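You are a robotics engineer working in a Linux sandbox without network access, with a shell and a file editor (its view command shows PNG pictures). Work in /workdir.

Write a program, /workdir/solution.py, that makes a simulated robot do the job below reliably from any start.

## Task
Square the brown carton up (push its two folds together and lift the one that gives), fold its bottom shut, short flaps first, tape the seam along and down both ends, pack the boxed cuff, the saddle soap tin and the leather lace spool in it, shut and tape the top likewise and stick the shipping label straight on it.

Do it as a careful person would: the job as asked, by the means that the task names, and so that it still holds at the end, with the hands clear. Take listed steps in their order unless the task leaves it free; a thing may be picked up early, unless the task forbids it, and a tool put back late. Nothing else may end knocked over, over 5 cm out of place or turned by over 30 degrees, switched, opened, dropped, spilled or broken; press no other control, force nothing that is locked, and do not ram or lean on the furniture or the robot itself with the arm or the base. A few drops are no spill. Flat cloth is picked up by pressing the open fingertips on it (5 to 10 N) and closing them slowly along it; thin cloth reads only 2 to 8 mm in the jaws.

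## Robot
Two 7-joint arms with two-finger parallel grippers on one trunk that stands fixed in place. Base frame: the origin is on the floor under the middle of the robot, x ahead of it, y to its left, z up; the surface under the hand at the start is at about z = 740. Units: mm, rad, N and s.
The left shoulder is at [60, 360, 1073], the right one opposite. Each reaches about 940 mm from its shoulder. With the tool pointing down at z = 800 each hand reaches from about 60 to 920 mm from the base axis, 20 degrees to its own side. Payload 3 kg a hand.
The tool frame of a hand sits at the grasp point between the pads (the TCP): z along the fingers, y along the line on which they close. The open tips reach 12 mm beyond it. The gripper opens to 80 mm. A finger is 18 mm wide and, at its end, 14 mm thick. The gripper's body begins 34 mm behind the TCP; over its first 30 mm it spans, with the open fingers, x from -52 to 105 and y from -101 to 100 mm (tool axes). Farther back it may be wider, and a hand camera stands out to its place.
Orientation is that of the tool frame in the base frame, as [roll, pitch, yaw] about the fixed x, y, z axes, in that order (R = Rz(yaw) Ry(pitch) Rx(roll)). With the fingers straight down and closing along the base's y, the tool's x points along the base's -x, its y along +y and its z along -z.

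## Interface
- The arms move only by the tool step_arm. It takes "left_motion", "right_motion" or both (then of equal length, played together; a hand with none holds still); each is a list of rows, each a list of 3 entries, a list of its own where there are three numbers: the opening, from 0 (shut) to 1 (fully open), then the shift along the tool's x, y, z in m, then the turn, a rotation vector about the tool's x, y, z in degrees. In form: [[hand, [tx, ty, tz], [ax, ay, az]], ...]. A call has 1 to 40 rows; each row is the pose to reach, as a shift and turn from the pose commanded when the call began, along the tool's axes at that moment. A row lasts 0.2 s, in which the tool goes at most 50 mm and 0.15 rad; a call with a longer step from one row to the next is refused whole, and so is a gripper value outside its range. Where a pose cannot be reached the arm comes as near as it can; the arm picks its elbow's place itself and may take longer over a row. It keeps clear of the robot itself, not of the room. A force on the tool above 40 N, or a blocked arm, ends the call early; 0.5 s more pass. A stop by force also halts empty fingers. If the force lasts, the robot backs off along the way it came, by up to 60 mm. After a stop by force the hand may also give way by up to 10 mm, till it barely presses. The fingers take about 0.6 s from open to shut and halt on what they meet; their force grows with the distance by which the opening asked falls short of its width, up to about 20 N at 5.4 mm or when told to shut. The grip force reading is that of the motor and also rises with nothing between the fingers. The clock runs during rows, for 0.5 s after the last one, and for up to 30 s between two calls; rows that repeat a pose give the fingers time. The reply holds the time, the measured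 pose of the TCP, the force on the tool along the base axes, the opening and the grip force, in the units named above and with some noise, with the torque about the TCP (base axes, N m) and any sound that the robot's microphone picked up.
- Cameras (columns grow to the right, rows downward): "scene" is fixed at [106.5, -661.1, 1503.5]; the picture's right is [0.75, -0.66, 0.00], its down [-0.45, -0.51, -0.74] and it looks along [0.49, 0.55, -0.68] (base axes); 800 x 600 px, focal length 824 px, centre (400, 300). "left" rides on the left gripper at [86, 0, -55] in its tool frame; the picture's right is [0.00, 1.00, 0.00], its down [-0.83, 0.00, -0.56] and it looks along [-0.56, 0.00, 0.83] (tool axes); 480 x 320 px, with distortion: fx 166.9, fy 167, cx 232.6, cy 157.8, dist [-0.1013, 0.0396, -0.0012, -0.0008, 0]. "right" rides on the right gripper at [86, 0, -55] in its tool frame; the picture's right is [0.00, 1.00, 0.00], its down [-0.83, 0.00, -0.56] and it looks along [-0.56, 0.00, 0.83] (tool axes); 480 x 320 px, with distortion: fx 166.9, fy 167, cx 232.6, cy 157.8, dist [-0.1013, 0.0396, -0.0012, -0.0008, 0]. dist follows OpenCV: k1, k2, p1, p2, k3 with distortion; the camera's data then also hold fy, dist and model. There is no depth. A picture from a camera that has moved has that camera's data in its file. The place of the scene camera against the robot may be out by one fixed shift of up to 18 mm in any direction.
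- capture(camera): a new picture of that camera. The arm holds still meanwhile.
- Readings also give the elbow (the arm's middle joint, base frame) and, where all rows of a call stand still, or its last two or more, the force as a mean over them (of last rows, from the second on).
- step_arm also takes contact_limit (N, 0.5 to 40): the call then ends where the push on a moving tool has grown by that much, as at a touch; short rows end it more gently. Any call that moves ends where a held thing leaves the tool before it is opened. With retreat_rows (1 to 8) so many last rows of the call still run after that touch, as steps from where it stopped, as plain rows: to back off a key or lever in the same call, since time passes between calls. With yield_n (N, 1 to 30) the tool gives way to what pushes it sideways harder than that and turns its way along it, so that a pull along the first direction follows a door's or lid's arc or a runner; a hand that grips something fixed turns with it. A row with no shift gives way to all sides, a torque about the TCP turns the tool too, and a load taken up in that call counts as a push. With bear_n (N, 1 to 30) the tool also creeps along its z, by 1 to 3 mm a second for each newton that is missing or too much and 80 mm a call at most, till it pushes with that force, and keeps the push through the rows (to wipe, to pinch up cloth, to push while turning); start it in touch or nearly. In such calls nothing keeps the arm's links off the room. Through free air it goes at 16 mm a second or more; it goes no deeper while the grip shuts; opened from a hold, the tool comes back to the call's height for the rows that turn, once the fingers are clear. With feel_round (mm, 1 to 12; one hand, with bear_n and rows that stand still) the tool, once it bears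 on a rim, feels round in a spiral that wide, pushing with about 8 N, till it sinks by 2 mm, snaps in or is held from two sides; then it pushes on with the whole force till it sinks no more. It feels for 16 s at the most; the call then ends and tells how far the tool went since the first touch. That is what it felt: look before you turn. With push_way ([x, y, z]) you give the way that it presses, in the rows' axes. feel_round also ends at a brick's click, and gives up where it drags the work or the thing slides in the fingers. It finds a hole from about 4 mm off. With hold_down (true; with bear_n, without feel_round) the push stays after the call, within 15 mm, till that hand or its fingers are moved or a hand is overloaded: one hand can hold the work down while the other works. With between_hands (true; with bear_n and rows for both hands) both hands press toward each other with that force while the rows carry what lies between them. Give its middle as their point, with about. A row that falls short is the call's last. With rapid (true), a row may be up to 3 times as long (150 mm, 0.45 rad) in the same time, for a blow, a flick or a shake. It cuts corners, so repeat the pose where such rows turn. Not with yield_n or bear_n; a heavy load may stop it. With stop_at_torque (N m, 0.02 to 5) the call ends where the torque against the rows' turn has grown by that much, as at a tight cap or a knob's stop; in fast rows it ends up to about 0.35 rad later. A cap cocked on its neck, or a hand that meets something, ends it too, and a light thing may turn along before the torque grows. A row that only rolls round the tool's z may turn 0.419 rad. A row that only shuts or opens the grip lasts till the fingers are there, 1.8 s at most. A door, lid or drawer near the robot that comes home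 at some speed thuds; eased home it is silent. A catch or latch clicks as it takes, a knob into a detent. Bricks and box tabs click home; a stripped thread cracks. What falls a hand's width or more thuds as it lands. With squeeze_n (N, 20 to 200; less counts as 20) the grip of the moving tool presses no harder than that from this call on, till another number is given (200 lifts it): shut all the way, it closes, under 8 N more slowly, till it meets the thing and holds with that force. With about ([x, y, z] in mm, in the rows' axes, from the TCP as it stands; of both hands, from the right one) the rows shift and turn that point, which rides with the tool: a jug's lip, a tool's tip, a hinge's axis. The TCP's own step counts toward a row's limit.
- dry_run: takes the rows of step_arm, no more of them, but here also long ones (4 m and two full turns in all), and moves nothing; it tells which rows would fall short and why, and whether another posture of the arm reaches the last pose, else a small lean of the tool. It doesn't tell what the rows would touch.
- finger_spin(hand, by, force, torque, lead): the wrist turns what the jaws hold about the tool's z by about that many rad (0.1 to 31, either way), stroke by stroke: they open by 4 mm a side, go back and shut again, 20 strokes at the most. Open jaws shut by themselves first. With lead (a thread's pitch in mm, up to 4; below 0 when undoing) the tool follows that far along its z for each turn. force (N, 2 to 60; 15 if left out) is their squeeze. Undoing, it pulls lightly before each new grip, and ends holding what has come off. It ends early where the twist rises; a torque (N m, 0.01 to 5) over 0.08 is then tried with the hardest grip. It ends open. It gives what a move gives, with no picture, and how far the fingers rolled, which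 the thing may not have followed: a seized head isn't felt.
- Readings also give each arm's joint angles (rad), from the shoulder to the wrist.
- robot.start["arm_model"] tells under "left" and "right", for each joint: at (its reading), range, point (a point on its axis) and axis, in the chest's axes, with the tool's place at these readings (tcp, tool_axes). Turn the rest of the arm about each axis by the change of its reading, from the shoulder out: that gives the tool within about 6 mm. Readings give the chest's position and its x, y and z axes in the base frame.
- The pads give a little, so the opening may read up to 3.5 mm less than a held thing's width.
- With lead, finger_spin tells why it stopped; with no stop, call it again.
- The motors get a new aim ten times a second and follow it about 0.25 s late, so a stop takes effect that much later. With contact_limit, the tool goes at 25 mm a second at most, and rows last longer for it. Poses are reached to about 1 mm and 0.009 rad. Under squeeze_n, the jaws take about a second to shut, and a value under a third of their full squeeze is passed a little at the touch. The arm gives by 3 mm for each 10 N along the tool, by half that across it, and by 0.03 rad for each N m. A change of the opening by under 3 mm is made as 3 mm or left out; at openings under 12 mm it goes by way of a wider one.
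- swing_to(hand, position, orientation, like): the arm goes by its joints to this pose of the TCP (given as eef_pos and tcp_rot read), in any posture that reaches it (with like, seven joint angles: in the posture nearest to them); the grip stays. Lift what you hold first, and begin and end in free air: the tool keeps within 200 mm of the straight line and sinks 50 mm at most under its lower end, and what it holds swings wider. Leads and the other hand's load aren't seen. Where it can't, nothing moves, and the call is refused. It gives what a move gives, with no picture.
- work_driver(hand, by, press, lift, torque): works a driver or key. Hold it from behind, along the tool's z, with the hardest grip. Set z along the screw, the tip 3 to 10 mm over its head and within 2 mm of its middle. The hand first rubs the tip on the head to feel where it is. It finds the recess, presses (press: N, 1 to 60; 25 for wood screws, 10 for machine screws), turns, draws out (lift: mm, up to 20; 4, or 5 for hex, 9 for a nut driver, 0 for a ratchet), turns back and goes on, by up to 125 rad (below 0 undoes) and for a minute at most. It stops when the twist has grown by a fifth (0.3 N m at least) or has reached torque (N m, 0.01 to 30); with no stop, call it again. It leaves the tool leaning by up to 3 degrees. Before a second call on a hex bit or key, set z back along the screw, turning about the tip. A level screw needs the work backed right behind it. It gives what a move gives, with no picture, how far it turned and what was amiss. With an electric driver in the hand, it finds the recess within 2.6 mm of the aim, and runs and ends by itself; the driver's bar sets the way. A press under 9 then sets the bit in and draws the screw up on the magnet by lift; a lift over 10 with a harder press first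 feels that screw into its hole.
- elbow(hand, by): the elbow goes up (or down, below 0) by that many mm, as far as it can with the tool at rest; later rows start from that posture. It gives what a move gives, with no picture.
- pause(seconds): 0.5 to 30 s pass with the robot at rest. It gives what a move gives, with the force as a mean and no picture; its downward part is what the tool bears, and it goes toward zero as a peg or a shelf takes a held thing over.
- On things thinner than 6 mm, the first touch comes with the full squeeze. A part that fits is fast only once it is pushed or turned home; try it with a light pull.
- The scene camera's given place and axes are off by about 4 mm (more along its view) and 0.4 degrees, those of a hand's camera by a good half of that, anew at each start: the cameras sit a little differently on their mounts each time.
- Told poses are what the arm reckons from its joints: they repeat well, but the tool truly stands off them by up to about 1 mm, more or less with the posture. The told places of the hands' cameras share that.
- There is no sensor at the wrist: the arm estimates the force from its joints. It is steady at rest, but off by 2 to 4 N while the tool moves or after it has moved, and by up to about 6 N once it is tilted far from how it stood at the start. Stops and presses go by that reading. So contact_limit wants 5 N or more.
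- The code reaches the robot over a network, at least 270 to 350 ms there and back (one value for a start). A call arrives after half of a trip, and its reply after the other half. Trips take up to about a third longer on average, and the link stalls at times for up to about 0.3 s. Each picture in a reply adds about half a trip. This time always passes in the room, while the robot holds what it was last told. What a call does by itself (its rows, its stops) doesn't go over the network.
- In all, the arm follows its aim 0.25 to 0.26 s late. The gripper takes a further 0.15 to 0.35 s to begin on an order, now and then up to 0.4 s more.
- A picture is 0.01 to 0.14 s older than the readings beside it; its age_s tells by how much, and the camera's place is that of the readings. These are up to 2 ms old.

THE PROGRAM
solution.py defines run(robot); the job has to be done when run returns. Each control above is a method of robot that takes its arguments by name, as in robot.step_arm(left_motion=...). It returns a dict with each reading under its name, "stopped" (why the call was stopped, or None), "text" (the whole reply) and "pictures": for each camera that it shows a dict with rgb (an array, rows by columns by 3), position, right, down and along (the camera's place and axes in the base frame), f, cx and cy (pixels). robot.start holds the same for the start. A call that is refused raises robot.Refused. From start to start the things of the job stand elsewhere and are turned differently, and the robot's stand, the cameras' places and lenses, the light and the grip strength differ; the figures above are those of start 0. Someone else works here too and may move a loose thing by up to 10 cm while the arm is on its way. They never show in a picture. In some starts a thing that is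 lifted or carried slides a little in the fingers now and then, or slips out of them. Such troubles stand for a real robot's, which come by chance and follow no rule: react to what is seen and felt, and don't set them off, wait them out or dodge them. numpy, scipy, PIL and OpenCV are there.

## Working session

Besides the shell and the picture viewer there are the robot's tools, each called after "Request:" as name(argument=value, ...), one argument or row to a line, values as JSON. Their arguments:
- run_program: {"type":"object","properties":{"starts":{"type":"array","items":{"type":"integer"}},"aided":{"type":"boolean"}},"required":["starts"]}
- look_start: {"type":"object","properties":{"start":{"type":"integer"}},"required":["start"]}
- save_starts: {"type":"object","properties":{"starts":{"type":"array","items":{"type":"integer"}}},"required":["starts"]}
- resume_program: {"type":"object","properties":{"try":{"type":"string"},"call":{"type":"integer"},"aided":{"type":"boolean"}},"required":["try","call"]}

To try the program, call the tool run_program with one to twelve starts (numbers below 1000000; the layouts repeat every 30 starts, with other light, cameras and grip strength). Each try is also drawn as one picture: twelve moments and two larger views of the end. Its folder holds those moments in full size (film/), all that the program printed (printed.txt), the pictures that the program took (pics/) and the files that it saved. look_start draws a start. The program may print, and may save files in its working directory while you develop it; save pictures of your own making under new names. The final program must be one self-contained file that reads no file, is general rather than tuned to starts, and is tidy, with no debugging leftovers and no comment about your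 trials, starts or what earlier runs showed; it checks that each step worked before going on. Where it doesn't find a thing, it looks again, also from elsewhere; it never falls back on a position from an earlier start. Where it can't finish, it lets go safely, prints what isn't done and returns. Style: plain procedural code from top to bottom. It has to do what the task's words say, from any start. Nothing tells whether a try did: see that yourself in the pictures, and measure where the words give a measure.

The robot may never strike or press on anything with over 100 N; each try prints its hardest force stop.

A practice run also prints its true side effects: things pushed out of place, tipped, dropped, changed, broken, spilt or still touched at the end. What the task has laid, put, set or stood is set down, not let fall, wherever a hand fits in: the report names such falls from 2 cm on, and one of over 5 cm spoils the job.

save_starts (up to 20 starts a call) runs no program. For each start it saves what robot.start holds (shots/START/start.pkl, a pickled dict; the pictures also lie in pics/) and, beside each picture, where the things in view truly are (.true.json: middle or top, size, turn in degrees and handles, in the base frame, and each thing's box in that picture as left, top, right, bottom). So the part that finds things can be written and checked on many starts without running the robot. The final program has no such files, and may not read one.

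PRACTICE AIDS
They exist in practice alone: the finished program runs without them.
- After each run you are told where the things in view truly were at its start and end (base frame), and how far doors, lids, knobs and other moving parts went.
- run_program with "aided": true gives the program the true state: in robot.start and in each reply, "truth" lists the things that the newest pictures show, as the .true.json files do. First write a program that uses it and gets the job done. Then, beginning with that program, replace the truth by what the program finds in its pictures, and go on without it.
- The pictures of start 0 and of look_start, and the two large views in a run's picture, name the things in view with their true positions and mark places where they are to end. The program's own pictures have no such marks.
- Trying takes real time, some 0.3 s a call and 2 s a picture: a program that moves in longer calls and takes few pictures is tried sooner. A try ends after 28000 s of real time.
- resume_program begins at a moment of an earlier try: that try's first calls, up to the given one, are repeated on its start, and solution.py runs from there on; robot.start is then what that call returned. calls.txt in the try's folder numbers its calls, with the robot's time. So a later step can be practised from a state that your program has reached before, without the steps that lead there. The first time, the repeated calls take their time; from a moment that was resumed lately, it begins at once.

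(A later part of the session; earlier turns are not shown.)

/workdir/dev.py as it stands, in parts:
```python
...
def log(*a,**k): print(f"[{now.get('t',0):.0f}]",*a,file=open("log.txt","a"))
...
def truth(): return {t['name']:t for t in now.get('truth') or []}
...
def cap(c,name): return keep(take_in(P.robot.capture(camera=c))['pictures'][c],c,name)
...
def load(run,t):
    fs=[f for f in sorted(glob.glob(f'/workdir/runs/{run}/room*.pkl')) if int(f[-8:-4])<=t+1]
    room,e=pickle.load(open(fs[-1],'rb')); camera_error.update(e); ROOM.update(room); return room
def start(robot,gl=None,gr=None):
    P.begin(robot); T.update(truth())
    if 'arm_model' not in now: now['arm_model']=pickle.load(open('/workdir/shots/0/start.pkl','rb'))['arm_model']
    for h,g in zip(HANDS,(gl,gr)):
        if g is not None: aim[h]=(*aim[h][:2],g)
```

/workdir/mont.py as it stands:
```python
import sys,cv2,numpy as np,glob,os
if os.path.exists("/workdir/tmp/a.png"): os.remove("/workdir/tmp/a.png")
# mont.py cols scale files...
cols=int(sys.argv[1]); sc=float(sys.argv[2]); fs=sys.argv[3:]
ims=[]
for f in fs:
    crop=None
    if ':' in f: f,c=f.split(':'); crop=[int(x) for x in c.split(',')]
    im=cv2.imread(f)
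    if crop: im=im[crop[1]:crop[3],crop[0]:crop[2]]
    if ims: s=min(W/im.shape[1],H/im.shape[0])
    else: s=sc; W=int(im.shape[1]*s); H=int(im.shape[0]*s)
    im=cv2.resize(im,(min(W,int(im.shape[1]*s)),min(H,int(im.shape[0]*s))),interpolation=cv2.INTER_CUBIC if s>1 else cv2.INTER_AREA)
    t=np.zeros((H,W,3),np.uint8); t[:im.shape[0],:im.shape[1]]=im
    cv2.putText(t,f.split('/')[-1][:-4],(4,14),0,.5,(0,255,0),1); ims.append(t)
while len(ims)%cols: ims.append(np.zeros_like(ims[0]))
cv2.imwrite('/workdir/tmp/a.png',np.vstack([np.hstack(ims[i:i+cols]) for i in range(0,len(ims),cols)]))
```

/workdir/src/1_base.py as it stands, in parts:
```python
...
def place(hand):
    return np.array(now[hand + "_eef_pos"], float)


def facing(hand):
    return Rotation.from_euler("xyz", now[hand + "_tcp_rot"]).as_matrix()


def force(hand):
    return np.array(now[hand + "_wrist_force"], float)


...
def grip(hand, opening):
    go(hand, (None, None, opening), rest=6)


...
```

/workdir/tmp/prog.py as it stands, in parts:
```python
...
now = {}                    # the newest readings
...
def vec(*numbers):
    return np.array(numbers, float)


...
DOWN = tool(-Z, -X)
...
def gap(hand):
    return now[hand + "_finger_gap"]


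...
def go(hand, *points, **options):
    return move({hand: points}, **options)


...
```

Request:
resume_program(
  try="119_start320",
  call=577,
  aided=true,
)

```text
start 320: the program crashed; ended at 1345 s after 37 calls; force stops 0; side effects: order carton back top is still touched; order carton front top is still touched; picture: runs/120_start320/film.png
truly, at the start (base frame, mm): brown carton middle [421.0, 139.0, 742.0], turned -91.0 degrees; boxed cuff middle [341.0, 428.0, 758.0], turned 31.0 degrees; brown carton inside top [377.0, 140.0, 818.0], turned -91.0 degrees; saddle soap tin middle [400.0, 315.0, 753.0], turned 53.0 degrees; leather lace spool middle [571.0, 292.0, 758.0], turned 176.0 degrees; shipping label middle [547.0, -240.0, 815.0], turned -86.0 degrees; brown carton back top flap middle [507.0, -12.0, 751.0], turned to 0.0 degrees (shut 90.0, open 0.0); carton leaflet middle [791.0, 25.0, 873.0], turned -93.0 degrees; brown carton back wall middle [418.0, -11.0, 751.0], turned to 178.0 degrees (shut 90.0, open 0.0); brown carton front top flap middle [510.0, 138.0, 742.0], turned to 0.0 degrees (shut 90.0, open 0.0); brown carton left top flap middle [507.0, 168.0, 748.0], turned to 0.0 degrees (shut 90.0, open 0.0); label feeder middle [573.0, -238.0, 777.0], turned -86.0 degrees; brown carton left wall middle [422.0, 169.0, 748.0], turned to 2.0 degrees (shut 90.0, open 0.0); brown carton back bottom flap middle [330.0, -9.0, 751.0], turned to 0.0 degrees (shut 90.0, open 0.0); brown carton front bottom flap middle [332.0, 141.0, 742.0], turned to 0.0 degrees (shut 90.0, open 0.0); brown carton left bottom flap middle [337.0, 171.0, 748.0], turned to 0.0 degrees (shut 90.0, open 0.0)
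truly, at the end (base frame, mm): brown carton middle [493.0, 104.0, 792.0], turned 180.0 degrees; boxed cuff middle [488.0, 170.0, 761.0], turned 91.0 degrees; brown carton inside top [493.0, 181.0, 748.0], turned 180.0 degrees; saddle soap tin middle [490.0, 142.0, 793.0], turned -80.0 degrees; leather lace spool middle [491.0, 199.0, 797.0], turned 115.0 degrees; shipping label middle [547.0, -240.0, 815.0], turned -86.0 degrees; brown carton right top flap middle [421.0, 183.0, 838.0], turned to 92.4 degrees (shut 90.0, open 0.0); brown carton back top flap middle [487.0, 220.0, 844.0], turned to 88.5 degrees (shut 90.0, open 0.0); brown carton front top flap middle [493.0, 142.0, 844.0], turned to 88.3 degrees (shut 90.0, open 0.0); brown carton right wall middle [383.0, 181.0, 792.0], turned to 87.5 degrees (shut 90.0, open 0.0); brown carton back wall middle [487.0, 258.0, 792.0], turned to 92.5 degrees (shut 90.0, open 0.0); brown carton left top flap middle [559.0, 179.0, 838.0], turned to 91.2 degrees (shut 90.0, open 0.0); brown carton back bottom flap middle [487.0, 220.0, 742.0], turned to 90.0 degrees (shut 90.0, open 0.0); brown carton front bottom flap middle [493.0, 142.0, 742.0], turned to 90.0 degrees (shut 90.0, open 0.0); brown carton left bottom flap middle [559.0, 179.0, 746.0], turned to 90.8 degrees (shut 90.0, open 0.0); brown carton left wall middle [597.0, 181.0, 792.0], turned to 87.5 degrees (shut 90.0, open 0.0)
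truly, parts that move: brown carton back top flap turns from 90 (shut) to 0 (open) degrees: 0 at the start, -67.6 to 90.4 on the way, 88.5 at the end; brown carton back wall turns from 90 (shut) to 0 (open) degrees: 178 at the start, 45 to 178 on the way, 92.5 at the end; brown carton front top flap turns from 90 (shut) to 0 (open) degrees: 0 at the start, -66.3 to 90.3 on the way, 88.3 at the end; brown carton left top flap turns from 90 (shut) to 0 (open) degrees: 0 at the start, -1.4 to 150.1 on the way, 91.2 at the end; brown carton left wall turns from 90 (shut) to 0 (open) degrees: 2 at the start, 2 to 135 on the way, 87.5 at the end; brown carton back bottom flap turns from 90 (shut) to 0 (open) degrees: 0 at the start, -0.1 to 90.4 on the way, 90 at the end; brown carton front bottom flap turns from 90 (shut) to 0 (open) degrees: 0 at the start, 0 to 90.4 on the way, 90 at the end; brown carton left bottom flap turns from 90 (shut) to 0 (open) degrees: 0 at the start, 0 to 154.7 on the way, 90.8 at the end
[1330] !! ['roll:1357', 'tape_seam:1375'] stopped in row 8 (right hand): the held thing left the tool; the commanded pose is now the []
Traceback (most recent call last):
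  File "solution.py", line 23, in run
    log(tape_seam(room,MID_ON_BOTTOM))
        ~~~~~~~~~^^^^^^^^^^^^^^^^^^^^
  File "prog.py", line 1381, in tape_seam
    droop = gun_droop()
  File "/workdir/dev.py", line 71, in g
    r=f(*a,**k); after(r,*a); return r
  File "prog.py", line 698, in gun_droop
    raise Unfinished("the tape gun is not in the hand as it should be")
P.Unfinished: the tape gun is not in the hand as it should be
```

```bash
cd /workdir; grep -v cramped runs/120_start320/log.txt | cut -c1-260; ls runs/120_start320/v*.png
```

```text
[1285] true box [490.5 179.5 792. ] None bbf=90 btf=46 bw=92 ftf=42 lbf=91 ltf=91 lw=88 rtf=92
[1285] right [ 681.2    9.7 1068.1] [[ 0.172  0.985 -0.001]
 [-0.003  0.001  1.   ]
 [ 0.985 -0.172  0.003]]
[1285] prog box [491.26627342 180.06052822 740.        ] 0.03215000221228109 [619.7162532  180.13260452 896.10999525]
[1285] droop true 18.0 x 58.9 ff 21.3
[1285] droop 18.5
[1298] held bbf=90 btf=90 bw=92 fbf=90 ftf=90 lbf=91 ltf=91 rtf=92 rw=88 (array([490., 181., 792.]), None): L e=[0, -1, 5] F=[-1, 1, 12] g=31.3 R e=[0, 0, 0] F=[-1, 2, -3] g=21.6 
[1304] roll 1 0 give -1.0 bbf=90 btf=90 bw=92 fbf=90 ftf=90 lbf=91 ltf=91 rtf=92 rw=88 (array([490., 181., 792.]), None): L e=[0, -1, 5] F=[-1, 0, 12] g=31.3 R e=[1, 0, -1] F=[4, 2, -2] g=22.5 
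[1306] roll 1 2.5 give -0.7 bbf=90 btf=90 bw=92 fbf=90 ftf=90 lbf=91 ltf=91 rtf=92 rw=88 (array([490., 181., 792.]), None): L e=[0, -1, 5] F=[-1, 0, 12] g=31.3 R e=[1, 0, -1] F=[4, 1, -3] g=22.8 
[1308] roll 1 5 give -0.1 bbf=90 btf=90 bw=92 fbf=90 ftf=90 lbf=91 ltf=91 rtf=92 rw=88 (array([490., 181., 792.]), None): L e=[0, -1, 5] F=[-1, 0, 12] g=31.3 R e=[1, -1, 0] F=[4, 1, -3] g=22.8 
[1312] roll 1 6.5 give -1.0 bbf=90 btf=90 bw=92 fbf=90 ftf=90 lbf=91 ltf=91 rtf=92 rw=88 (array([490., 181., 792.]), None): L e=[0, -1, 5] F=[-1, 0, 12] g=31.3 R e=[1, -1, -1] F=[2, 1, -6] g=23.0 
[1317] roll 1 9.0 give -0.4 bbf=90 btf=90 bw=92 fbf=90 ftf=90 lbf=91 ltf=91 rtf=92 rw=88 (array([490., 181., 792.]), None): L e=[0, -1, 5] F=[-1, 1, 12] g=31.3 R e=[0, 0, 0] F=[3, 1, -4] g=23.5 
[1322] roll 1 11.5 give -0.7 bbf=90 btf=90 bw=92 fbf=90 ftf=90 lbf=91 ltf=91 rtf=92 rw=88 (array([490., 181., 792.]), None): L e=[0, -1, 5] F=[-1, 0, 12] g=31.5 R e=[0, 0, -1] F=[2, 1, -4] g=23.7 
[1327] roll 1 8 give 2.8 bbf=90 btf=90 bw=92 fbf=90 ftf=90 lbf=91 ltf=91 rtf=92 rw=88 (array([490., 181., 792.]), None): L e=[0, -1, 5] F=[-1, 0, 11] g=31.5 R e=[3, -2, 3] F=[4, 1, 4] g=21.6 
[1330] !! ['roll:1357', 'tape_seam:1375'] stopped in row 8 (right hand): the held thing left the tool; the commanded pose is now the []
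[1332] roll 1 65 give 0.0 bbf=90 btf=88 bw=92 fbf=90 ftf=88 lbf=91 ltf=91 lw=88 rtf=92 rw=88 (array([490., 181., 792.]), np.float64(0.0)): L e=[0, -1, 7] F=[-2, 1, 5] g=31.7 R e=[0, 0, 0] F=[-2, 2, 3] g=0.0 
[1336] straight bbf=90 btf=88 bw=92 fbf=90 ftf=88 lbf=91 ltf=91 lw=88 rtf=92 rw=88 (array([490., 181., 792.]), np.float64(0.0)): L e=[0, -1, 7] F=[-2, 1, 5] g=31.7 R e=[0, 0, 0] F=[-1, 2, 1] g=0.0 
runs/120_start320/v00_s.png
runs/120_start320/v01_gun_droop.png
runs/120_start320/v02_held.png
runs/120_start320/v03_roll_1_0_g.png
runs/120_start320/v04_roll_1_2.5.png
runs/120_start320/v05_roll_1_5_g.png
runs/120_start320/v06_roll_1_6.5.png
runs/120_start320/v07_roll_1_9.0.png
runs/120_start320/v08_roll_1_11..png
runs/120_start320/v09_roll_1_8_g.png
runs/120_start320/v10_roll_1_65_.png
runs/120_start320/v11_straight.png
runs/120_start320/v12_gun_droop.png
runs/120_start320/v13_gun_droop.png
runs/120_start320/v14_gun_droop.png
runs/120_start320/v15_gun_droop.png
```

```bash
cd /workdir; R=runs/120_start320; C=300,60,620,380; python mont.py 4 1.1 $R/v02*.png:$C $R/v03*.png:$C $R/v05*.png:$C $R/v06*.png:$C $R/v08*.png:$C $R/v09*.png:$C $R/v10*.png:$C $R/v11*.png:$C
```

```text
[ WARN:0@0.009] global loadsave.cpp:275 findDecoder imread_('runs/120_start320/v02*.png'): can't open/read file: check file path/integrity
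Traceback (most recent call last):
  File "/workdir/mont.py", line 10, in <module>
    if crop: im=im[crop[1]:crop[3],crop[0]:crop[2]]
                ~~^^^^^^^^^^^^^^^^^^^^^^^^^^^^^^^^^
TypeError: 'NoneType' object is not subscriptable
```

View /workdir/tmp/a.png

```text
The path /workdir/tmp/a.png does not exist. Please provide a valid path.
```

```bash
cd /workdir; R=runs/120_start320; C=200,60,680,460; fs=""; for i in 02 03 05 06 08 09 10 11; do fs="$fs $(ls $R/v$i*.png):$C"; done; python mont.py 4 0.8 $fs
```

```text
(no output)
```

View /workdir/tmp/a.png

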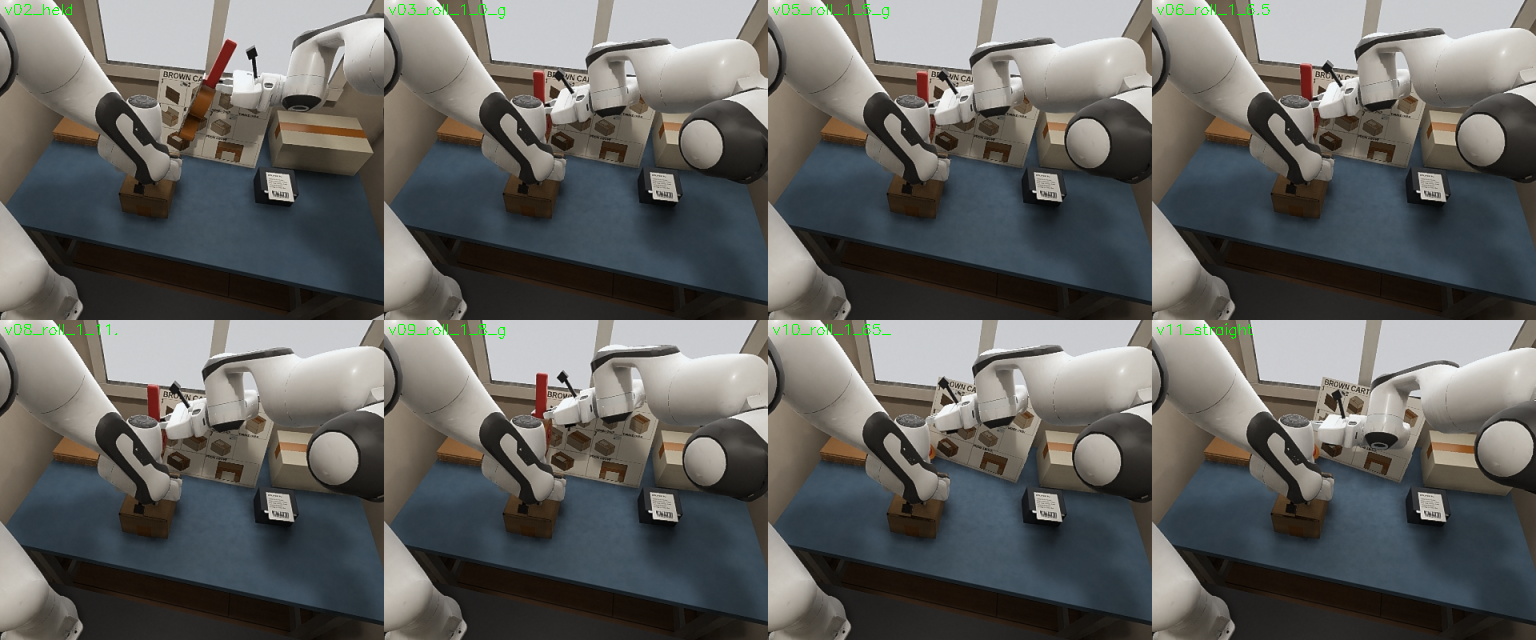

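```bash
cd /workdir; for d in runs/10[0-9]_start* runs/11[0-6]_start*; do [ -f $d/log.txt ] && { s=$(grep "droop true" $d/log.txt | awk '{printf "%s/%s ", $4,$6; f=$8} END{print " ff",f}'); echo "$(basename $d) $s $(grep 'sounds missing' $d/log.txt | cut -d' ' -f4- | tr '\n' ';')"; }; done | grep -v "^[0-9_a-z]*  ff" | cut -c1-170
```

```text
101_start218 0.0/55.4 -0.0/55.9  ff 30.4 set();set();
101_start219 0.2/55.9 0.1/55.5  ff 38.2 set();set();
101_start222 18.7/50.9 0.4/53.7  ff 19.8 set();
101_start223 -0.6/53.9 -0.1/54.8  ff 29.7 set();set();
103_start220 0.1/53.3 -0.1/54.6  ff 31.0 set();set();
103_start221 0.8/53.8 0.8/55.9  ff 31.5 set();set();
103_start222 18.2/50.1 0.1/51.7 18.2/50.8 0.2/53.0  ff 20.1 {'near end'};set();
103_start224 0.6/54.8 0.7/54.6  ff 23.9 set();set();
103_start225 6.1/54.1 0.9/53.1 0.0/54.0  ff 22.8 set();set();
103_start226 0.6/54.2 0.0/53.4  ff 28.2 set();set();
106_start222 18.6/51.1 0.8/52.6  ff 19.5 set();
107_start211 0.4/55.8  ff 36.6 set();
107_start227 0.0/54.3 0.2/53.7  ff 28.0 set();set();
107_start228 0.2/55.6 0.0/55.4  ff 32.4 set();set();
107_start229 0.1/53.2 0.6/52.3 0.5/53.2  ff 37.9 {'near edge'};set();set();
107_start230 -0.6/56.1  ff 33.8 set();
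107_start231 0.2/56.0 -0.5/55.8  ff 32.0 set();set();
107_start232 -0.0/56.1 0.1/55.5  ff 36.8 set();set();
107_start233 -0.0/55.1 1.2/54.9  ff 28.1 set();set();
107_start234 0.4/54.8 0.0/56.2  ff 23.8 set();set();
107_start235 -0.4/55.8 0.2/54.9  ff 34.9 set();set();
108_start211 -0.6/54.8 0.4/55.7  ff 37.1 set();set();
108_start230 -0.2/56.4 -0.6/55.5  ff 34.0 set();set();
108_start236 1.2/55.1 0.7/55.6  ff 22.1 set();set();
108_start237 -0.1/54.0 0.0/53.1 0.5/54.5  ff 43.3 set();{'near edge'};set();
108_start238 0.0/54.6 0.5/53.5  ff 36.7 set();set();
108_start239 -0.2/53.9 0.2/55.5  ff 26.7 set();set();
108_start240 0.5/54.9 0.4/54.1  ff 24.2 set();set();
108_start241 -0.0/56.0 0.4/55.2  ff 28.2 set();set();
108_start242 0.1/55.0 0.1/53.9  ff 27.0 set();set();
108_start243 -0.0/57.9 2.5/58.4  ff 28.4 set();set();
109_start222 18.0/51.6 0.8/53.4 18.5/51.8 0.2/53.7  ff 19.9 set() bare 0;set() bare 0;
109_start240 0.1/54.1 0.4/54.1  ff 23.5 set() bare 0;set() bare 0;
109_start243 0.0/58.8 0.5/57.7  ff 27.6 set() bare 0;set() bare 0;
109_start244 0.6/53.5 -0.2/53.1  ff 45.5 set() bare 0;set() bare 0;
109_start245 -0.2/56.4 0.7/56.6  ff 21.0 set() bare 0;set() bare 0;
109_start246 0.2/55.5 0.1/56.4  ff 35.7 set() bare 0;set() bare 0;
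109_start247 1.8/55.3 0.2/54.2  ff 35.2 set() bare 0;set() bare 0;
109_start248 0.4/54.6 0.2/54.1  ff 36.9 set() bare 0;set() bare 0;
116_start249 1.1/54.1 0.6/53.8  ff 22.8 set() bare 0;set() bare 0;
116_start250 0.0/53.4 -0.1/54.5  ff 43.7 set() bare 0;set() bare 0;
116_start251 0.6/55.5 0.1/54.8  ff 37.0 set() bare 0;set() bare 0;
116_start252 0.2/53.6 0.4/54.9  ff 24.7 set() bare 0;set() bare 0;
116_start253 0.5/53.2 -0.2/53.5  ff 26.0 set() bare 0;set() bare 0;
116_start254 0.5/55.6 -0.0/56.2  ff 26.8 set() bare 0;set() bare 0;
116_start255 0.2/54.2 -0.1/54.4  ff 38.4 set() bare 0;set() bare 0;
116_start256 0.5/53.3 -0.5/52.4  ff 43.0 set() bare 0;set() bare 0;
116_start257 -0.1/55.0 0.2/54.5  ff 37.6 set() bare 0;set() bare 0;
116_start258 -0.0/55.1 -0.1/53.4  ff 37.1 set() bare 0;set() bare 0;
```

```bash
cd /workdir; cat > solution.py <<'EOF'
import sys; sys.path.insert(0,'/workdir')
import dev; from dev import *
def inhand(tag):
    cap('right',tag); t=truth().get('red tape gun')
    if t and 'handles' in t:
        h,c=((vec(*x)-place('right'))@facing('right') for x in(t['handles'][0],t['centre']))
        log(tag,'handle',h.round(1),'centre',c.round(1),'droop',round(np.degrees(np.arctan2(c[2]-h[2],h[0]-c[0])),1),'gap',gap('right'),'ff',now['right_finger_force'],'F',force('right').round(),'T',now['right_torque'],np.round(now['right_joint angles'],2))
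def run(robot):
    start(robot,1,0.65)
    inhand('down'); log(truth()['red tape gun'])
    p,R=place('right'),facing('right'); log(p,R.round(2))
    grip('right',0); inhand('gripped')
    go('right',p+30*Z,step=10,rest=2); inhand('lifted')
    go('right',p+150*Z,step=25,rest=2); inhand('lifted150')
    go('right',(p+300*Z,DOWN),step=25,turn=0.1,rest=2); inhand('down300')
EOF
```

```text
(no output)
```

Request:
resume_program(
  try="119_start320",
  call=571,
  aided=true,
)

```text
start 320: the program ran to its end; ended at 1283 s after 9 calls; force stops 0; side effects: order gun is still touched; picture: runs/121_start320/film.png
truly, at the start (base frame, mm): brown carton middle [421.0, 139.0, 742.0], turned -91.0 degrees; boxed cuff middle [341.0, 428.0, 758.0], turned 31.0 degrees; brown carton inside top [377.0, 140.0, 818.0], turned -91.0 degrees; saddle soap tin middle [400.0, 315.0, 753.0], turned 53.0 degrees; leather lace spool middle [571.0, 292.0, 758.0], turned 176.0 degrees; shipping label middle [547.0, -240.0, 815.0], turned -86.0 degrees; brown carton back top flap middle [507.0, -12.0, 751.0], turned to 0.0 degrees (shut 90.0, open 0.0); carton leaflet middle [791.0, 25.0, 873.0], turned -93.0 degrees; brown carton back wall middle [418.0, -11.0, 751.0], turned to 178.0 degrees (shut 90.0, open 0.0); brown carton front top flap middle [510.0, 138.0, 742.0], turned to 0.0 degrees (shut 90.0, open 0.0); brown carton left top flap middle [507.0, 168.0, 748.0], turned to 0.0 degrees (shut 90.0, open 0.0); label feeder middle [573.0, -238.0, 777.0], turned -86.0 degrees; brown carton left wall middle [422.0, 169.0, 748.0], turned to 2.0 degrees (shut 90.0, open 0.0); brown carton back bottom flap middle [330.0, -9.0, 751.0], turned to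 0.0 degrees (shut 90.0, open 0.0); brown carton front bottom flap middle [332.0, 141.0, 742.0], turned to 0.0 degrees (shut 90.0, open 0.0); brown carton left bottom flap middle [337.0, 171.0, 748.0], turned to 0.0 degrees (shut 90.0, open 0.0)
truly, at the end (base frame, mm): brown carton middle [494.0, 103.0, 792.0], turned -180.0 degrees; boxed cuff middle [488.0, 169.0, 761.0], turned 91.0 degrees; brown carton inside top [494.0, 180.0, 748.0], turned -180.0 degrees; saddle soap tin middle [490.0, 141.0, 793.0], turned -80.0 degrees; leather lace spool middle [491.0, 198.0, 797.0], turned 115.0 degrees; shipping label middle [547.0, -240.0, 815.0], turned -86.0 degrees; red tape gun middle [449.0, -403.0, 1022.0], turned 1.0 degrees; brown carton back top flap middle [487.0, 229.0, 869.0], turned to 46.5 degrees (shut 90.0, open 0.0); brown carton left top flap middle [559.0, 178.0, 838.0], turned to 91.2 degrees (shut 90.0, open 0.0); brown carton front top flap middle [494.0, 129.0, 871.0], turned to 42.4 degrees (shut 90.0, open 0.0); brown carton back wall middle [487.0, 256.0, 792.0], turned to 92.5 degrees (shut 90.0, open 0.0); brown carton right top flap middle [422.0, 181.0, 837.0], turned to 92.5 degrees (shut 90.0, open 0.0); brown carton left wall middle [597.0, 180.0, 792.0], turned to 87.5 degrees (shut 90.0, open 0.0); brown carton back bottom flap middle [487.0, 218.0, 742.0], turned to 90.0 degrees (shut 90.0, open 0.0); brown carton left bottom flap middle [559.0, 178.0, 746.0], turned to 90.9 degrees (shut 90.0, open 0.0); brown carton right wall middle [384.0, 179.0, 792.0], turned to 87.5 degrees (shut 90.0, open 0.0)
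truly, parts that move: brown carton back top flap turns from 90 (shut) to 0 (open) degrees: 0 at the start, -67.6 to 80.5 on the way, 46.5 at the end; brown carton back wall turns from 90 (shut) to 0 (open) degrees: 178 at the start, 45 to 178 on the way, 92.5 at the end; brown carton front top flap turns from 90 (shut) to 0 (open) degrees: 0 at the start, -66.3 to 74.1 on the way, 42.4 at the end; brown carton left top flap turns from 90 (shut) to 0 (open) degrees: 0 at the start, -1.4 to 150.1 on the way, 91.2 at the end; brown carton left wall turns from 90 (shut) to 0 (open) degrees: 2 at the start, 2 to 135 on the way, 87.5 at the end; brown carton back bottom flap turns from 90 (shut) to 0 (open) degrees: 0 at the start, -0.1 to 90.4 on the way, 90 at the end; brown carton front bottom flap turns from 90 (shut) to 0 (open) degrees: 0 at the start, 0 to 90.4 on the way, 90 at the end; brown carton left bottom flap turns from 90 (shut) to 0 (open) degrees: 0 at the start, 0 to 154.7 on the way, 90.9 at the end
```

```bash
cd /workdir; grep -v cramped runs/121_start320/log.txt | cut -c1-300
```

```text
[1268] down handle [56.7  0.9  0.5] centre [-36.8  18.3   0.3] droop -0.1 gap 52.0 ff 0.2 F [ 0. -1.  2.] T [0.13, -0.07, 0.2] [-0.14  0.29 -0.01  2.76  0.03  0.08 -1.78]
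[1268] {'name': 'red tape gun', 'centre': [409.0, -383.0, 769.0], 'size': [307.0, 125.0, 58.0], 'yaw': 92.0, 'tilt': 0, 'foot_top_z': [740.0, 798.0], 'handles': [[429.0, -476.0, 769.0]]}
[1268] [ 428.3 -419.3  769.4] [[ 0.03 -1.    0.  ]
 [-1.   -0.03 -0.  ]
 [ 0.   -0.   -1.  ]]
[1271] gripped handle [56.7  0.9  0.7] centre [-36.9  18.1   0.3] droop -0.2 gap 22.1 ff 21.4 F [ 0. -1. -0.] T [-0.18, 0.01, 0.05] [-0.13  0.29 -0.02  2.77  0.03  0.08 -1.78]
[1274] lifted handle [58.3  0.3 25.4] centre [-35.2  17.6  27. ] droop 1.0 gap 21.9 ff 21.1 F [-1.  0. -4.] T [0.01, -0.2, 0.04] [-0.12  0.18 -0.03  2.79  0.01  0.17 -1.77]
[1277] lifted150 handle [57.8 -0.1 -4.5] centre [-20.8  17.9  45.3] droop 32.3 gap 21.9 ff 20.9 F [-1.  0. -5.] T [-0.09, -0.19, 0.06] [-0.13 -0.25 -0.04  2.8  -0.02  0.58 -1.74]
[1283] down300 handle [57.7 -1.6 -3.4] centre [-20.5  17.   47.4] droop 33.0 gap 21.6 ff 21.0 F [-2.  0. -6.] T [0.04, -0.08, 0.03] [-0.4  -0.55  0.22  2.6   0.14  1.09 -0.28]
```

```bash
cd /workdir; cat > tmp/inhand.py <<'EOF'
import json,glob,sys,numpy as np
for f in sorted(sum((glob.glob(g) for g in sys.argv[1:]),[])):
    d=json.load(open(f)); t={x['name']:x for x in d['truth'] or []}.get('red tape gun')
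    if t and 'handles' in t:
        p,R=map(np.array,d['tcp']); h,c=((np.array(x)-p)@R for x in (t['handles'][0],t['centre']))
        dr=np.arctan2(c[2]-h[2],h[0]-c[0])
        print(f[5:-5],h.round(1),c.round(1),'droop %.1f'%np.degrees(dr),'z at tcp %.1f'%(h[2]+h[0]*np.tan(dr)))
EOF
python tmp/inhand.py 'runs/120_start320/v01*.json' 'runs/121_start320/*.json' 'runs/109_start2*/*gun_droop.json' 'runs/116_start2*/*gun_droop.json' 'runs/108_start2*/*gun_droop.json' | awk '{print}' | cut -c1-140 | awk '$NF>2.5 || $NF<-2.5 || /start320/ || /start222/'; R=runs/121_start320; python mont.py 3 0.95 $R/v01*.png $R/v02*.png $R/v03*.png runs/120_start320/v01*.png $(ls runs/109_start222/*gun_droop.png | head -1) $(ls runs/116_start250/*gun_droop.png | head -1)
```

```text
109_start222/v39_gun_droop [ 51.6  -0.8 -15.9] [-36.7  17.2  12.8] droop 18.0 z at tcp 0.8
109_start222/v40_gun_droop [53.4  1.4 -0.8] [-40.4  16.    0.4] droop 0.8 z at tcp -0.1
109_start222/v79_gun_droop [ 51.8   0.2 -17.1] [-37.6  17.8  12.7] droop 18.5 z at tcp 0.2
109_start222/v80_gun_droop [53.7  0.8 -1. ] [-40.   16.1  -0.7] droop 0.2 z at tcp -0.8
120_start320/v01_gun_droop [58.9  0.7  8.5] [-29.7  17.2  37.2] droop 18.0 z at tcp 27.6
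121_start320/v00_down [56.7  0.9  0.5] [-36.8  18.3   0.3] droop -0.1 z at tcp 0.4
121_start320/v01_gripped [56.7  0.9  0.7] [-36.9  18.1   0.3] droop -0.2 z at tcp 0.5
121_start320/v02_lifted [58.3  0.3 25.4] [-35.2  17.6  27. ] droop 1.0 z at tcp 26.4
121_start320/v03_lifted150 [57.8 -0.1 -4.5] [-20.8  17.9  45.3] droop 32.3 z at tcp 32.1
121_start320/v04_down300 [57.7 -1.6 -3.4] [-20.5  17.   47.4] droop 33.0 z at tcp 34.1
```

View /workdir/tmp/a.png

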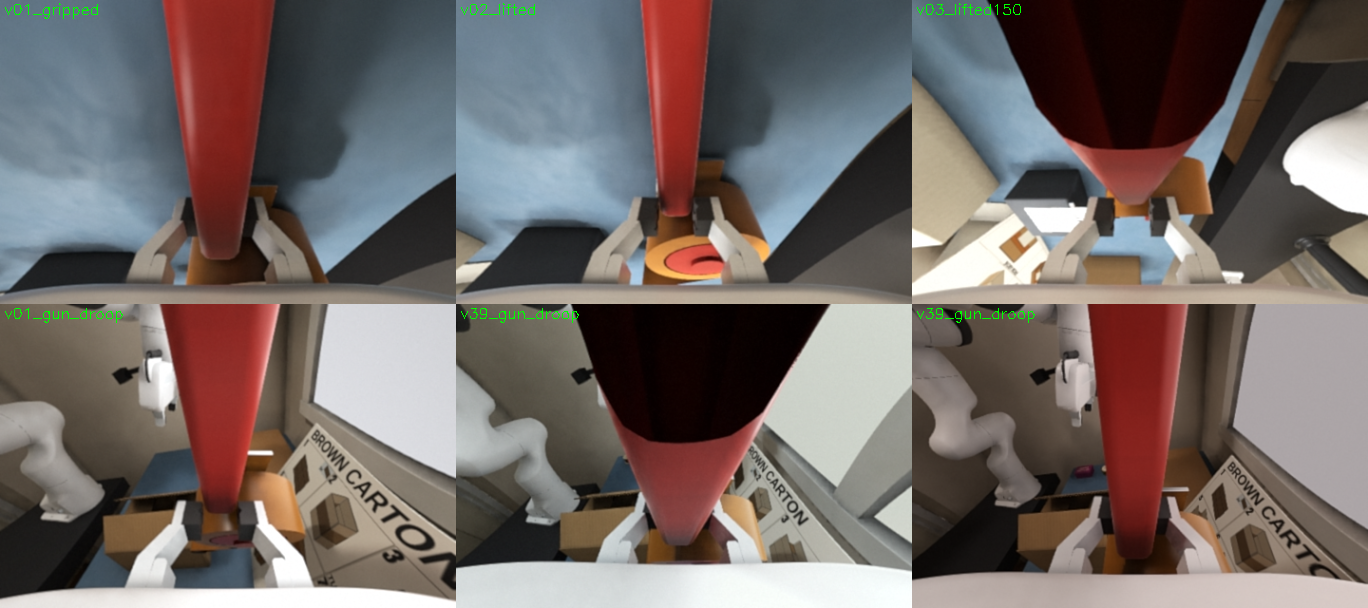

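```bash
cd /workdir; cat > tmp/seat.py <<'EOF'
import json,glob,sys,numpy as np,cv2
from scipy.stats import theilslopes
def seat(rgb,picture):
    lens = np.array([[picture["f"], 0, picture["cx"]], [0, picture["fy"], picture["cy"]], [0, 0, 1]])
    rgb = cv2.undistort(np.uint8(rgb), lens, np.array(picture["dist"]))
    red, green, blue = np.log(cv2.GaussianBlur(np.float32(rgb), (0, 0), 0.7) + 6).transpose(2, 0, 1)
    handle = (green - (red + blue) / 2 < -0.14) | (red < 3)
    rows, middle = np.arange(10, 210), round(picture["cx"])
    widths = handle[rows, middle:].argmin(axis=1) + handle[rows, middle - 1::-1].argmin(axis=1) - 4
    usable = (widths > 20) & (widths < 150)
    if usable.sum() > 30:
        rows, widths = rows[usable] - picture["cy"], widths[usable]
        slope, width = theilslopes(widths, rows, method="joint")[:2]
        droop = np.degrees(np.arctan2(-slope * picture["fy"], width)) - 34
        return droop, picture['f']/np.hypot(width,slope*picture['fy']), np.median(np.abs(widths - width - slope * rows))
out=[]
for f in sorted(sum((glob.glob(g) for g in sys.argv[1:]),[])):
    d=json.load(open(f)); t={x['name']:x for x in d['truth'] or []}.get('red tape gun')
    if t and 'handles' in t:
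        p,R=map(np.array,d['tcp']); h,c=((np.array(x)-p)@R for x in (t['handles'][0],t['centre']))
        dr=np.arctan2(c[2]-h[2],h[0]-c[0]); z=h[2]+h[0]*np.tan(dr)
        D=(55+z)*np.cos(dr)-86*np.sin(dr)
        s=seat(cv2.imread(f[:-4]+'png')[:,:,::-1],d)
        if s is None: print(f,'none'); continue
        out.append((np.degrees(dr),z,D,*s)); 
        a=np.radians(s[0]); est=(22*s[1]+5+86*np.sin(a))/np.cos(a)-55
        if abs(dr)>.05 or abs(z)>3 or abs(est-z)>4: print(f[5:-5],np.round(out[-1],2),'est',round(est,1))
o=np.array(out); m=(abs(o[:,0])<3)&(abs(o[:,1])<3)
print(len(o),'D/inv',(o[m,2]-22*o[m,4]).mean(),(o[m,2]-22*o[m,4]).std(),'droop err',(o[m,3]-o[m,0]).mean(),(o[m,3]-o[m,0]).std())
a=np.radians(o[:,3]); est=(22*o[:,4]+5+86*np.sin(a))/np.cos(a)-55; e=est-o[:,1]
print(np.percentile(e[m],[0,5,50,95,100]).round(1))
EOF
python tmp/seat.py 'runs/120_start320/v01*.json' 'runs/121_start320/v0[1-4]*.json' 'runs/1[01][0-9]_start2*/*gun_droop.json'
```

```text
101_start218/v43_gun_droop [ 2.000e-02  9.200e-01  5.589e+01 -2.800e-01  1.970e+00  5.500e-01] est -7.1
101_start218/v82_gun_droop [-5.000e-02 -1.800e-01  5.489e+01 -1.200e-01  1.960e+00  5.100e-01] est -7.0
101_start219/v77_gun_droop [ 0.09 -0.1  54.77 -2.31  2.24  0.4 ] est -4.2
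101_start222/v48_gun_droop [18.72  1.34 25.75 19.49  0.82  1.07] est -0.0
103_start220/v75_gun_droop [-0.08  0.1  55.23 -0.84  2.14  0.37] est -4.3
103_start222/v40_gun_droop [18.24  0.58 25.87 18.99  0.82  1.24] est -1.0
103_start222/v46_gun_droop [18.23  1.1  26.38 19.61  0.82  1.45] est 0.1
103_start224/v43_gun_droop [ 0.57 -0.2  53.94 -0.43  2.08  0.71] est -4.8
103_start224/v76_gun_droop [ 0.73 -0.25 53.64 -0.92  2.08  0.52] est -5.7
103_start225/v42_gun_droop [ 6.12 -0.13 45.39  5.05  1.75  0.56] est -3.8
106_start222/v34_gun_droop [18.62  0.84 25.45 20.03  0.81  1.  ] est 0.6
107_start211/v38_gun_droop [ 0.45 -0.06 54.26 -0.94  2.09  0.62] est -5.5
107_start228/v37_gun_droop [ 0.18 -0.49 54.23 -1.23  2.05  0.77] est -6.8
107_start228/v67_gun_droop [ 2.000e-02 -5.000e-02  5.493e+01 -1.220e+00  2.060e+00  6.200e-01] est -6.4
107_start230/v37_gun_droop [-0.57 -0.53 55.33 -1.67  2.05  0.61] est -7.4
107_start231/v40_gun_droop [ 0.23 -0.46 54.19 -1.37  1.95  0.52] est -9.1
107_start231/v71_gun_droop [-4.700e-01  1.000e-02  5.571e+01 -2.020e+00  1.970e+00  4.400e-01] est -9.7
107_start232/v37_gun_droop [-5.00e-02  2.30e-01  5.53e+01 -9.70e-01  2.06e+00  5.50e-01] est -6.0
107_start232/v72_gun_droop [ 0.09 -0.75 54.13 -1.09  2.03  0.51] est -7.0
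107_start235/v67_gun_droop [ 0.24  0.41 55.05 -0.83  2.15  0.43] est -3.8
108_start211/v42_gun_droop [-0.63  0.35 56.29 -1.48  2.13  0.73] est -5.4
108_start211/v72_gun_droop [ 0.43  0.41 54.77 -1.4   2.07  0.56] est -6.5
108_start230/v44_gun_droop [-0.21 -0.12 55.2  -1.33  2.05  0.63] est -6.9
108_start230/v74_gun_droop [-0.64 -0.75 55.2  -1.95  2.05  0.56] est -7.8
108_start236/v67_gun_droop [ 0.74 -0.95 52.93  0.14  2.04  0.39] est -5.0
108_start237/v37_gun_droop [-0.12 -0.97 54.21 -1.18  1.94  0.72] est -9.1
108_start237/v67_gun_droop [ 2.000e-02 -4.300e-01  5.454e+01 -1.380e+00  1.960e+00  5.100e-01] est -8.8
108_start237/v72_gun_droop [ 0.49 -0.89 53.37 -0.89  1.95  0.6 ] est -8.4
108_start238/v37_gun_droop [ 3.000e-02 -2.400e-01  5.472e+01 -6.600e-01  2.070e+00  5.100e-01] est -5.3
108_start238/v67_gun_droop [ 0.5   0.49 54.73 -0.43  2.1   0.53] est -4.4
108_start239/v37_gun_droop [-0.17  0.08 55.34 -1.21  2.17  0.75] est -4.2
108_start239/v67_gun_droop [ 0.18  0.09 54.82 -1.02  2.13  0.63] est -4.7
108_start241/v68_gun_droop [ 0.44 -0.52 53.82 -0.33  2.07  0.43] est -4.9
108_start243/v37_gun_droop [-4.000e-02  7.800e-01  5.584e+01 -6.700e-01  1.790e+00  6.700e-01] est -11.6
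108_start243/v68_gun_droop [ 2.47 -0.31 50.93  1.82  1.58  0.61] est -12.4
109_start222/v39_gun_droop [17.99  0.84 26.55 19.06  0.82  1.43] est -0.9
109_start222/v79_gun_droop [18.47  0.16 25.08 19.81  0.81  1.  ] est 0.1
109_start243/v41_gun_droop [ 3.000e-02  1.000e-01  5.506e+01 -5.900e-01  1.770e+00  6.700e-01] est -11.9
109_start243/v85_gun_droop [ 0.48 -0.21 54.08 -0.98  1.77  0.54] est -12.5
109_start245/v44_gun_droop [-0.18  0.25 55.51 -0.49  1.84  0.6 ] est -10.3
109_start245/v75_gun_droop [ 0.69  0.14 54.1  -0.09  1.82  0.53] est -10.2
109_start246/v38_gun_droop [ 0.19  0.51 55.22 -0.86  1.88  0.65] est -9.9
109_start246/v69_gun_droop [ 5.000e-02 -3.000e-01  5.462e+01 -1.380e+00  1.860e+00  6.500e-01] est -11.1
109_start248/v68_gun_droop [ 0.16  0.68 55.43 -1.11  2.17  0.5 ] est -3.9
116_start249/v39_gun_droop [ 1.05 -1.02 52.4  -0.9   2.    0.64] est -7.3
116_start249/v80_gun_droop [ 0.64  0.36 54.4  -0.59  2.04  0.48] est -5.9
116_start251/v38_gun_droop [ 6.400e-01 -2.500e-01  5.379e+01  4.000e-02  2.030e+00  4.600e-01] est -5.3
116_start251/v69_gun_droop [ 0.15 -0.21 54.57 -0.32  2.02  0.39] est -5.9
116_start254/v38_gun_droop [ 4.700e-01 -4.000e-02  5.425e+01  1.000e-02  2.050e+00  5.500e-01] est -4.9
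116_start254/v74_gun_droop [-4.000e-02 -1.100e-01  5.495e+01 -3.700e-01  2.080e+00  4.400e-01] est -4.8
116_start255/v37_gun_droop [ 0.18 -0.71 54.03 -1.13  2.1   0.52] est -5.5
116_start255/v70_gun_droop [-1.200e-01  1.000e-02  5.518e+01 -9.500e-01  2.100e+00  4.400e-01] est -5.2
116_start257/v37_gun_droop [-0.14 -0.2  55.   -0.11  2.    0.55] est -6.2
116_start257/v68_gun_droop [ 0.24 -0.26 54.38 -0.63  2.02  0.46] est -6.5
116_start258/v100_gun_droop [-7.000e-02  3.000e-02  5.514e+01 -1.370e+00  2.010e+00  5.000e-01] est -7.8
116_start258/v46_gun_droop [-2.000e-02  2.300e-01  5.526e+01 -1.080e+00  2.020e+00  5.400e-01] est -7.2
120_start320/v01_gun_droop [17.99 27.57 51.97 18.49  1.84  0.48] est 21.7
121_start320/v01_gripped [-0.25  0.48 55.85  1.1   1.86  0.34] est -7.4
121_start320/v02_lifted [ 0.96 26.41 79.96  4.13  2.99  0.45] est 22.1
121_start320/v03_lifted150 [32.34 32.13 27.61 33.75  0.54  0.93] est 22.8
121_start320/v04_down300 [33.   34.11 27.89 40.19  0.51 16.56] est 39.0
108 D/inv 8.10306002534402 3.218437537680031 droop err -0.8787761730298804 0.5120186565009193
[-12.3 -10.6  -4.1   0.3   1.1]
```

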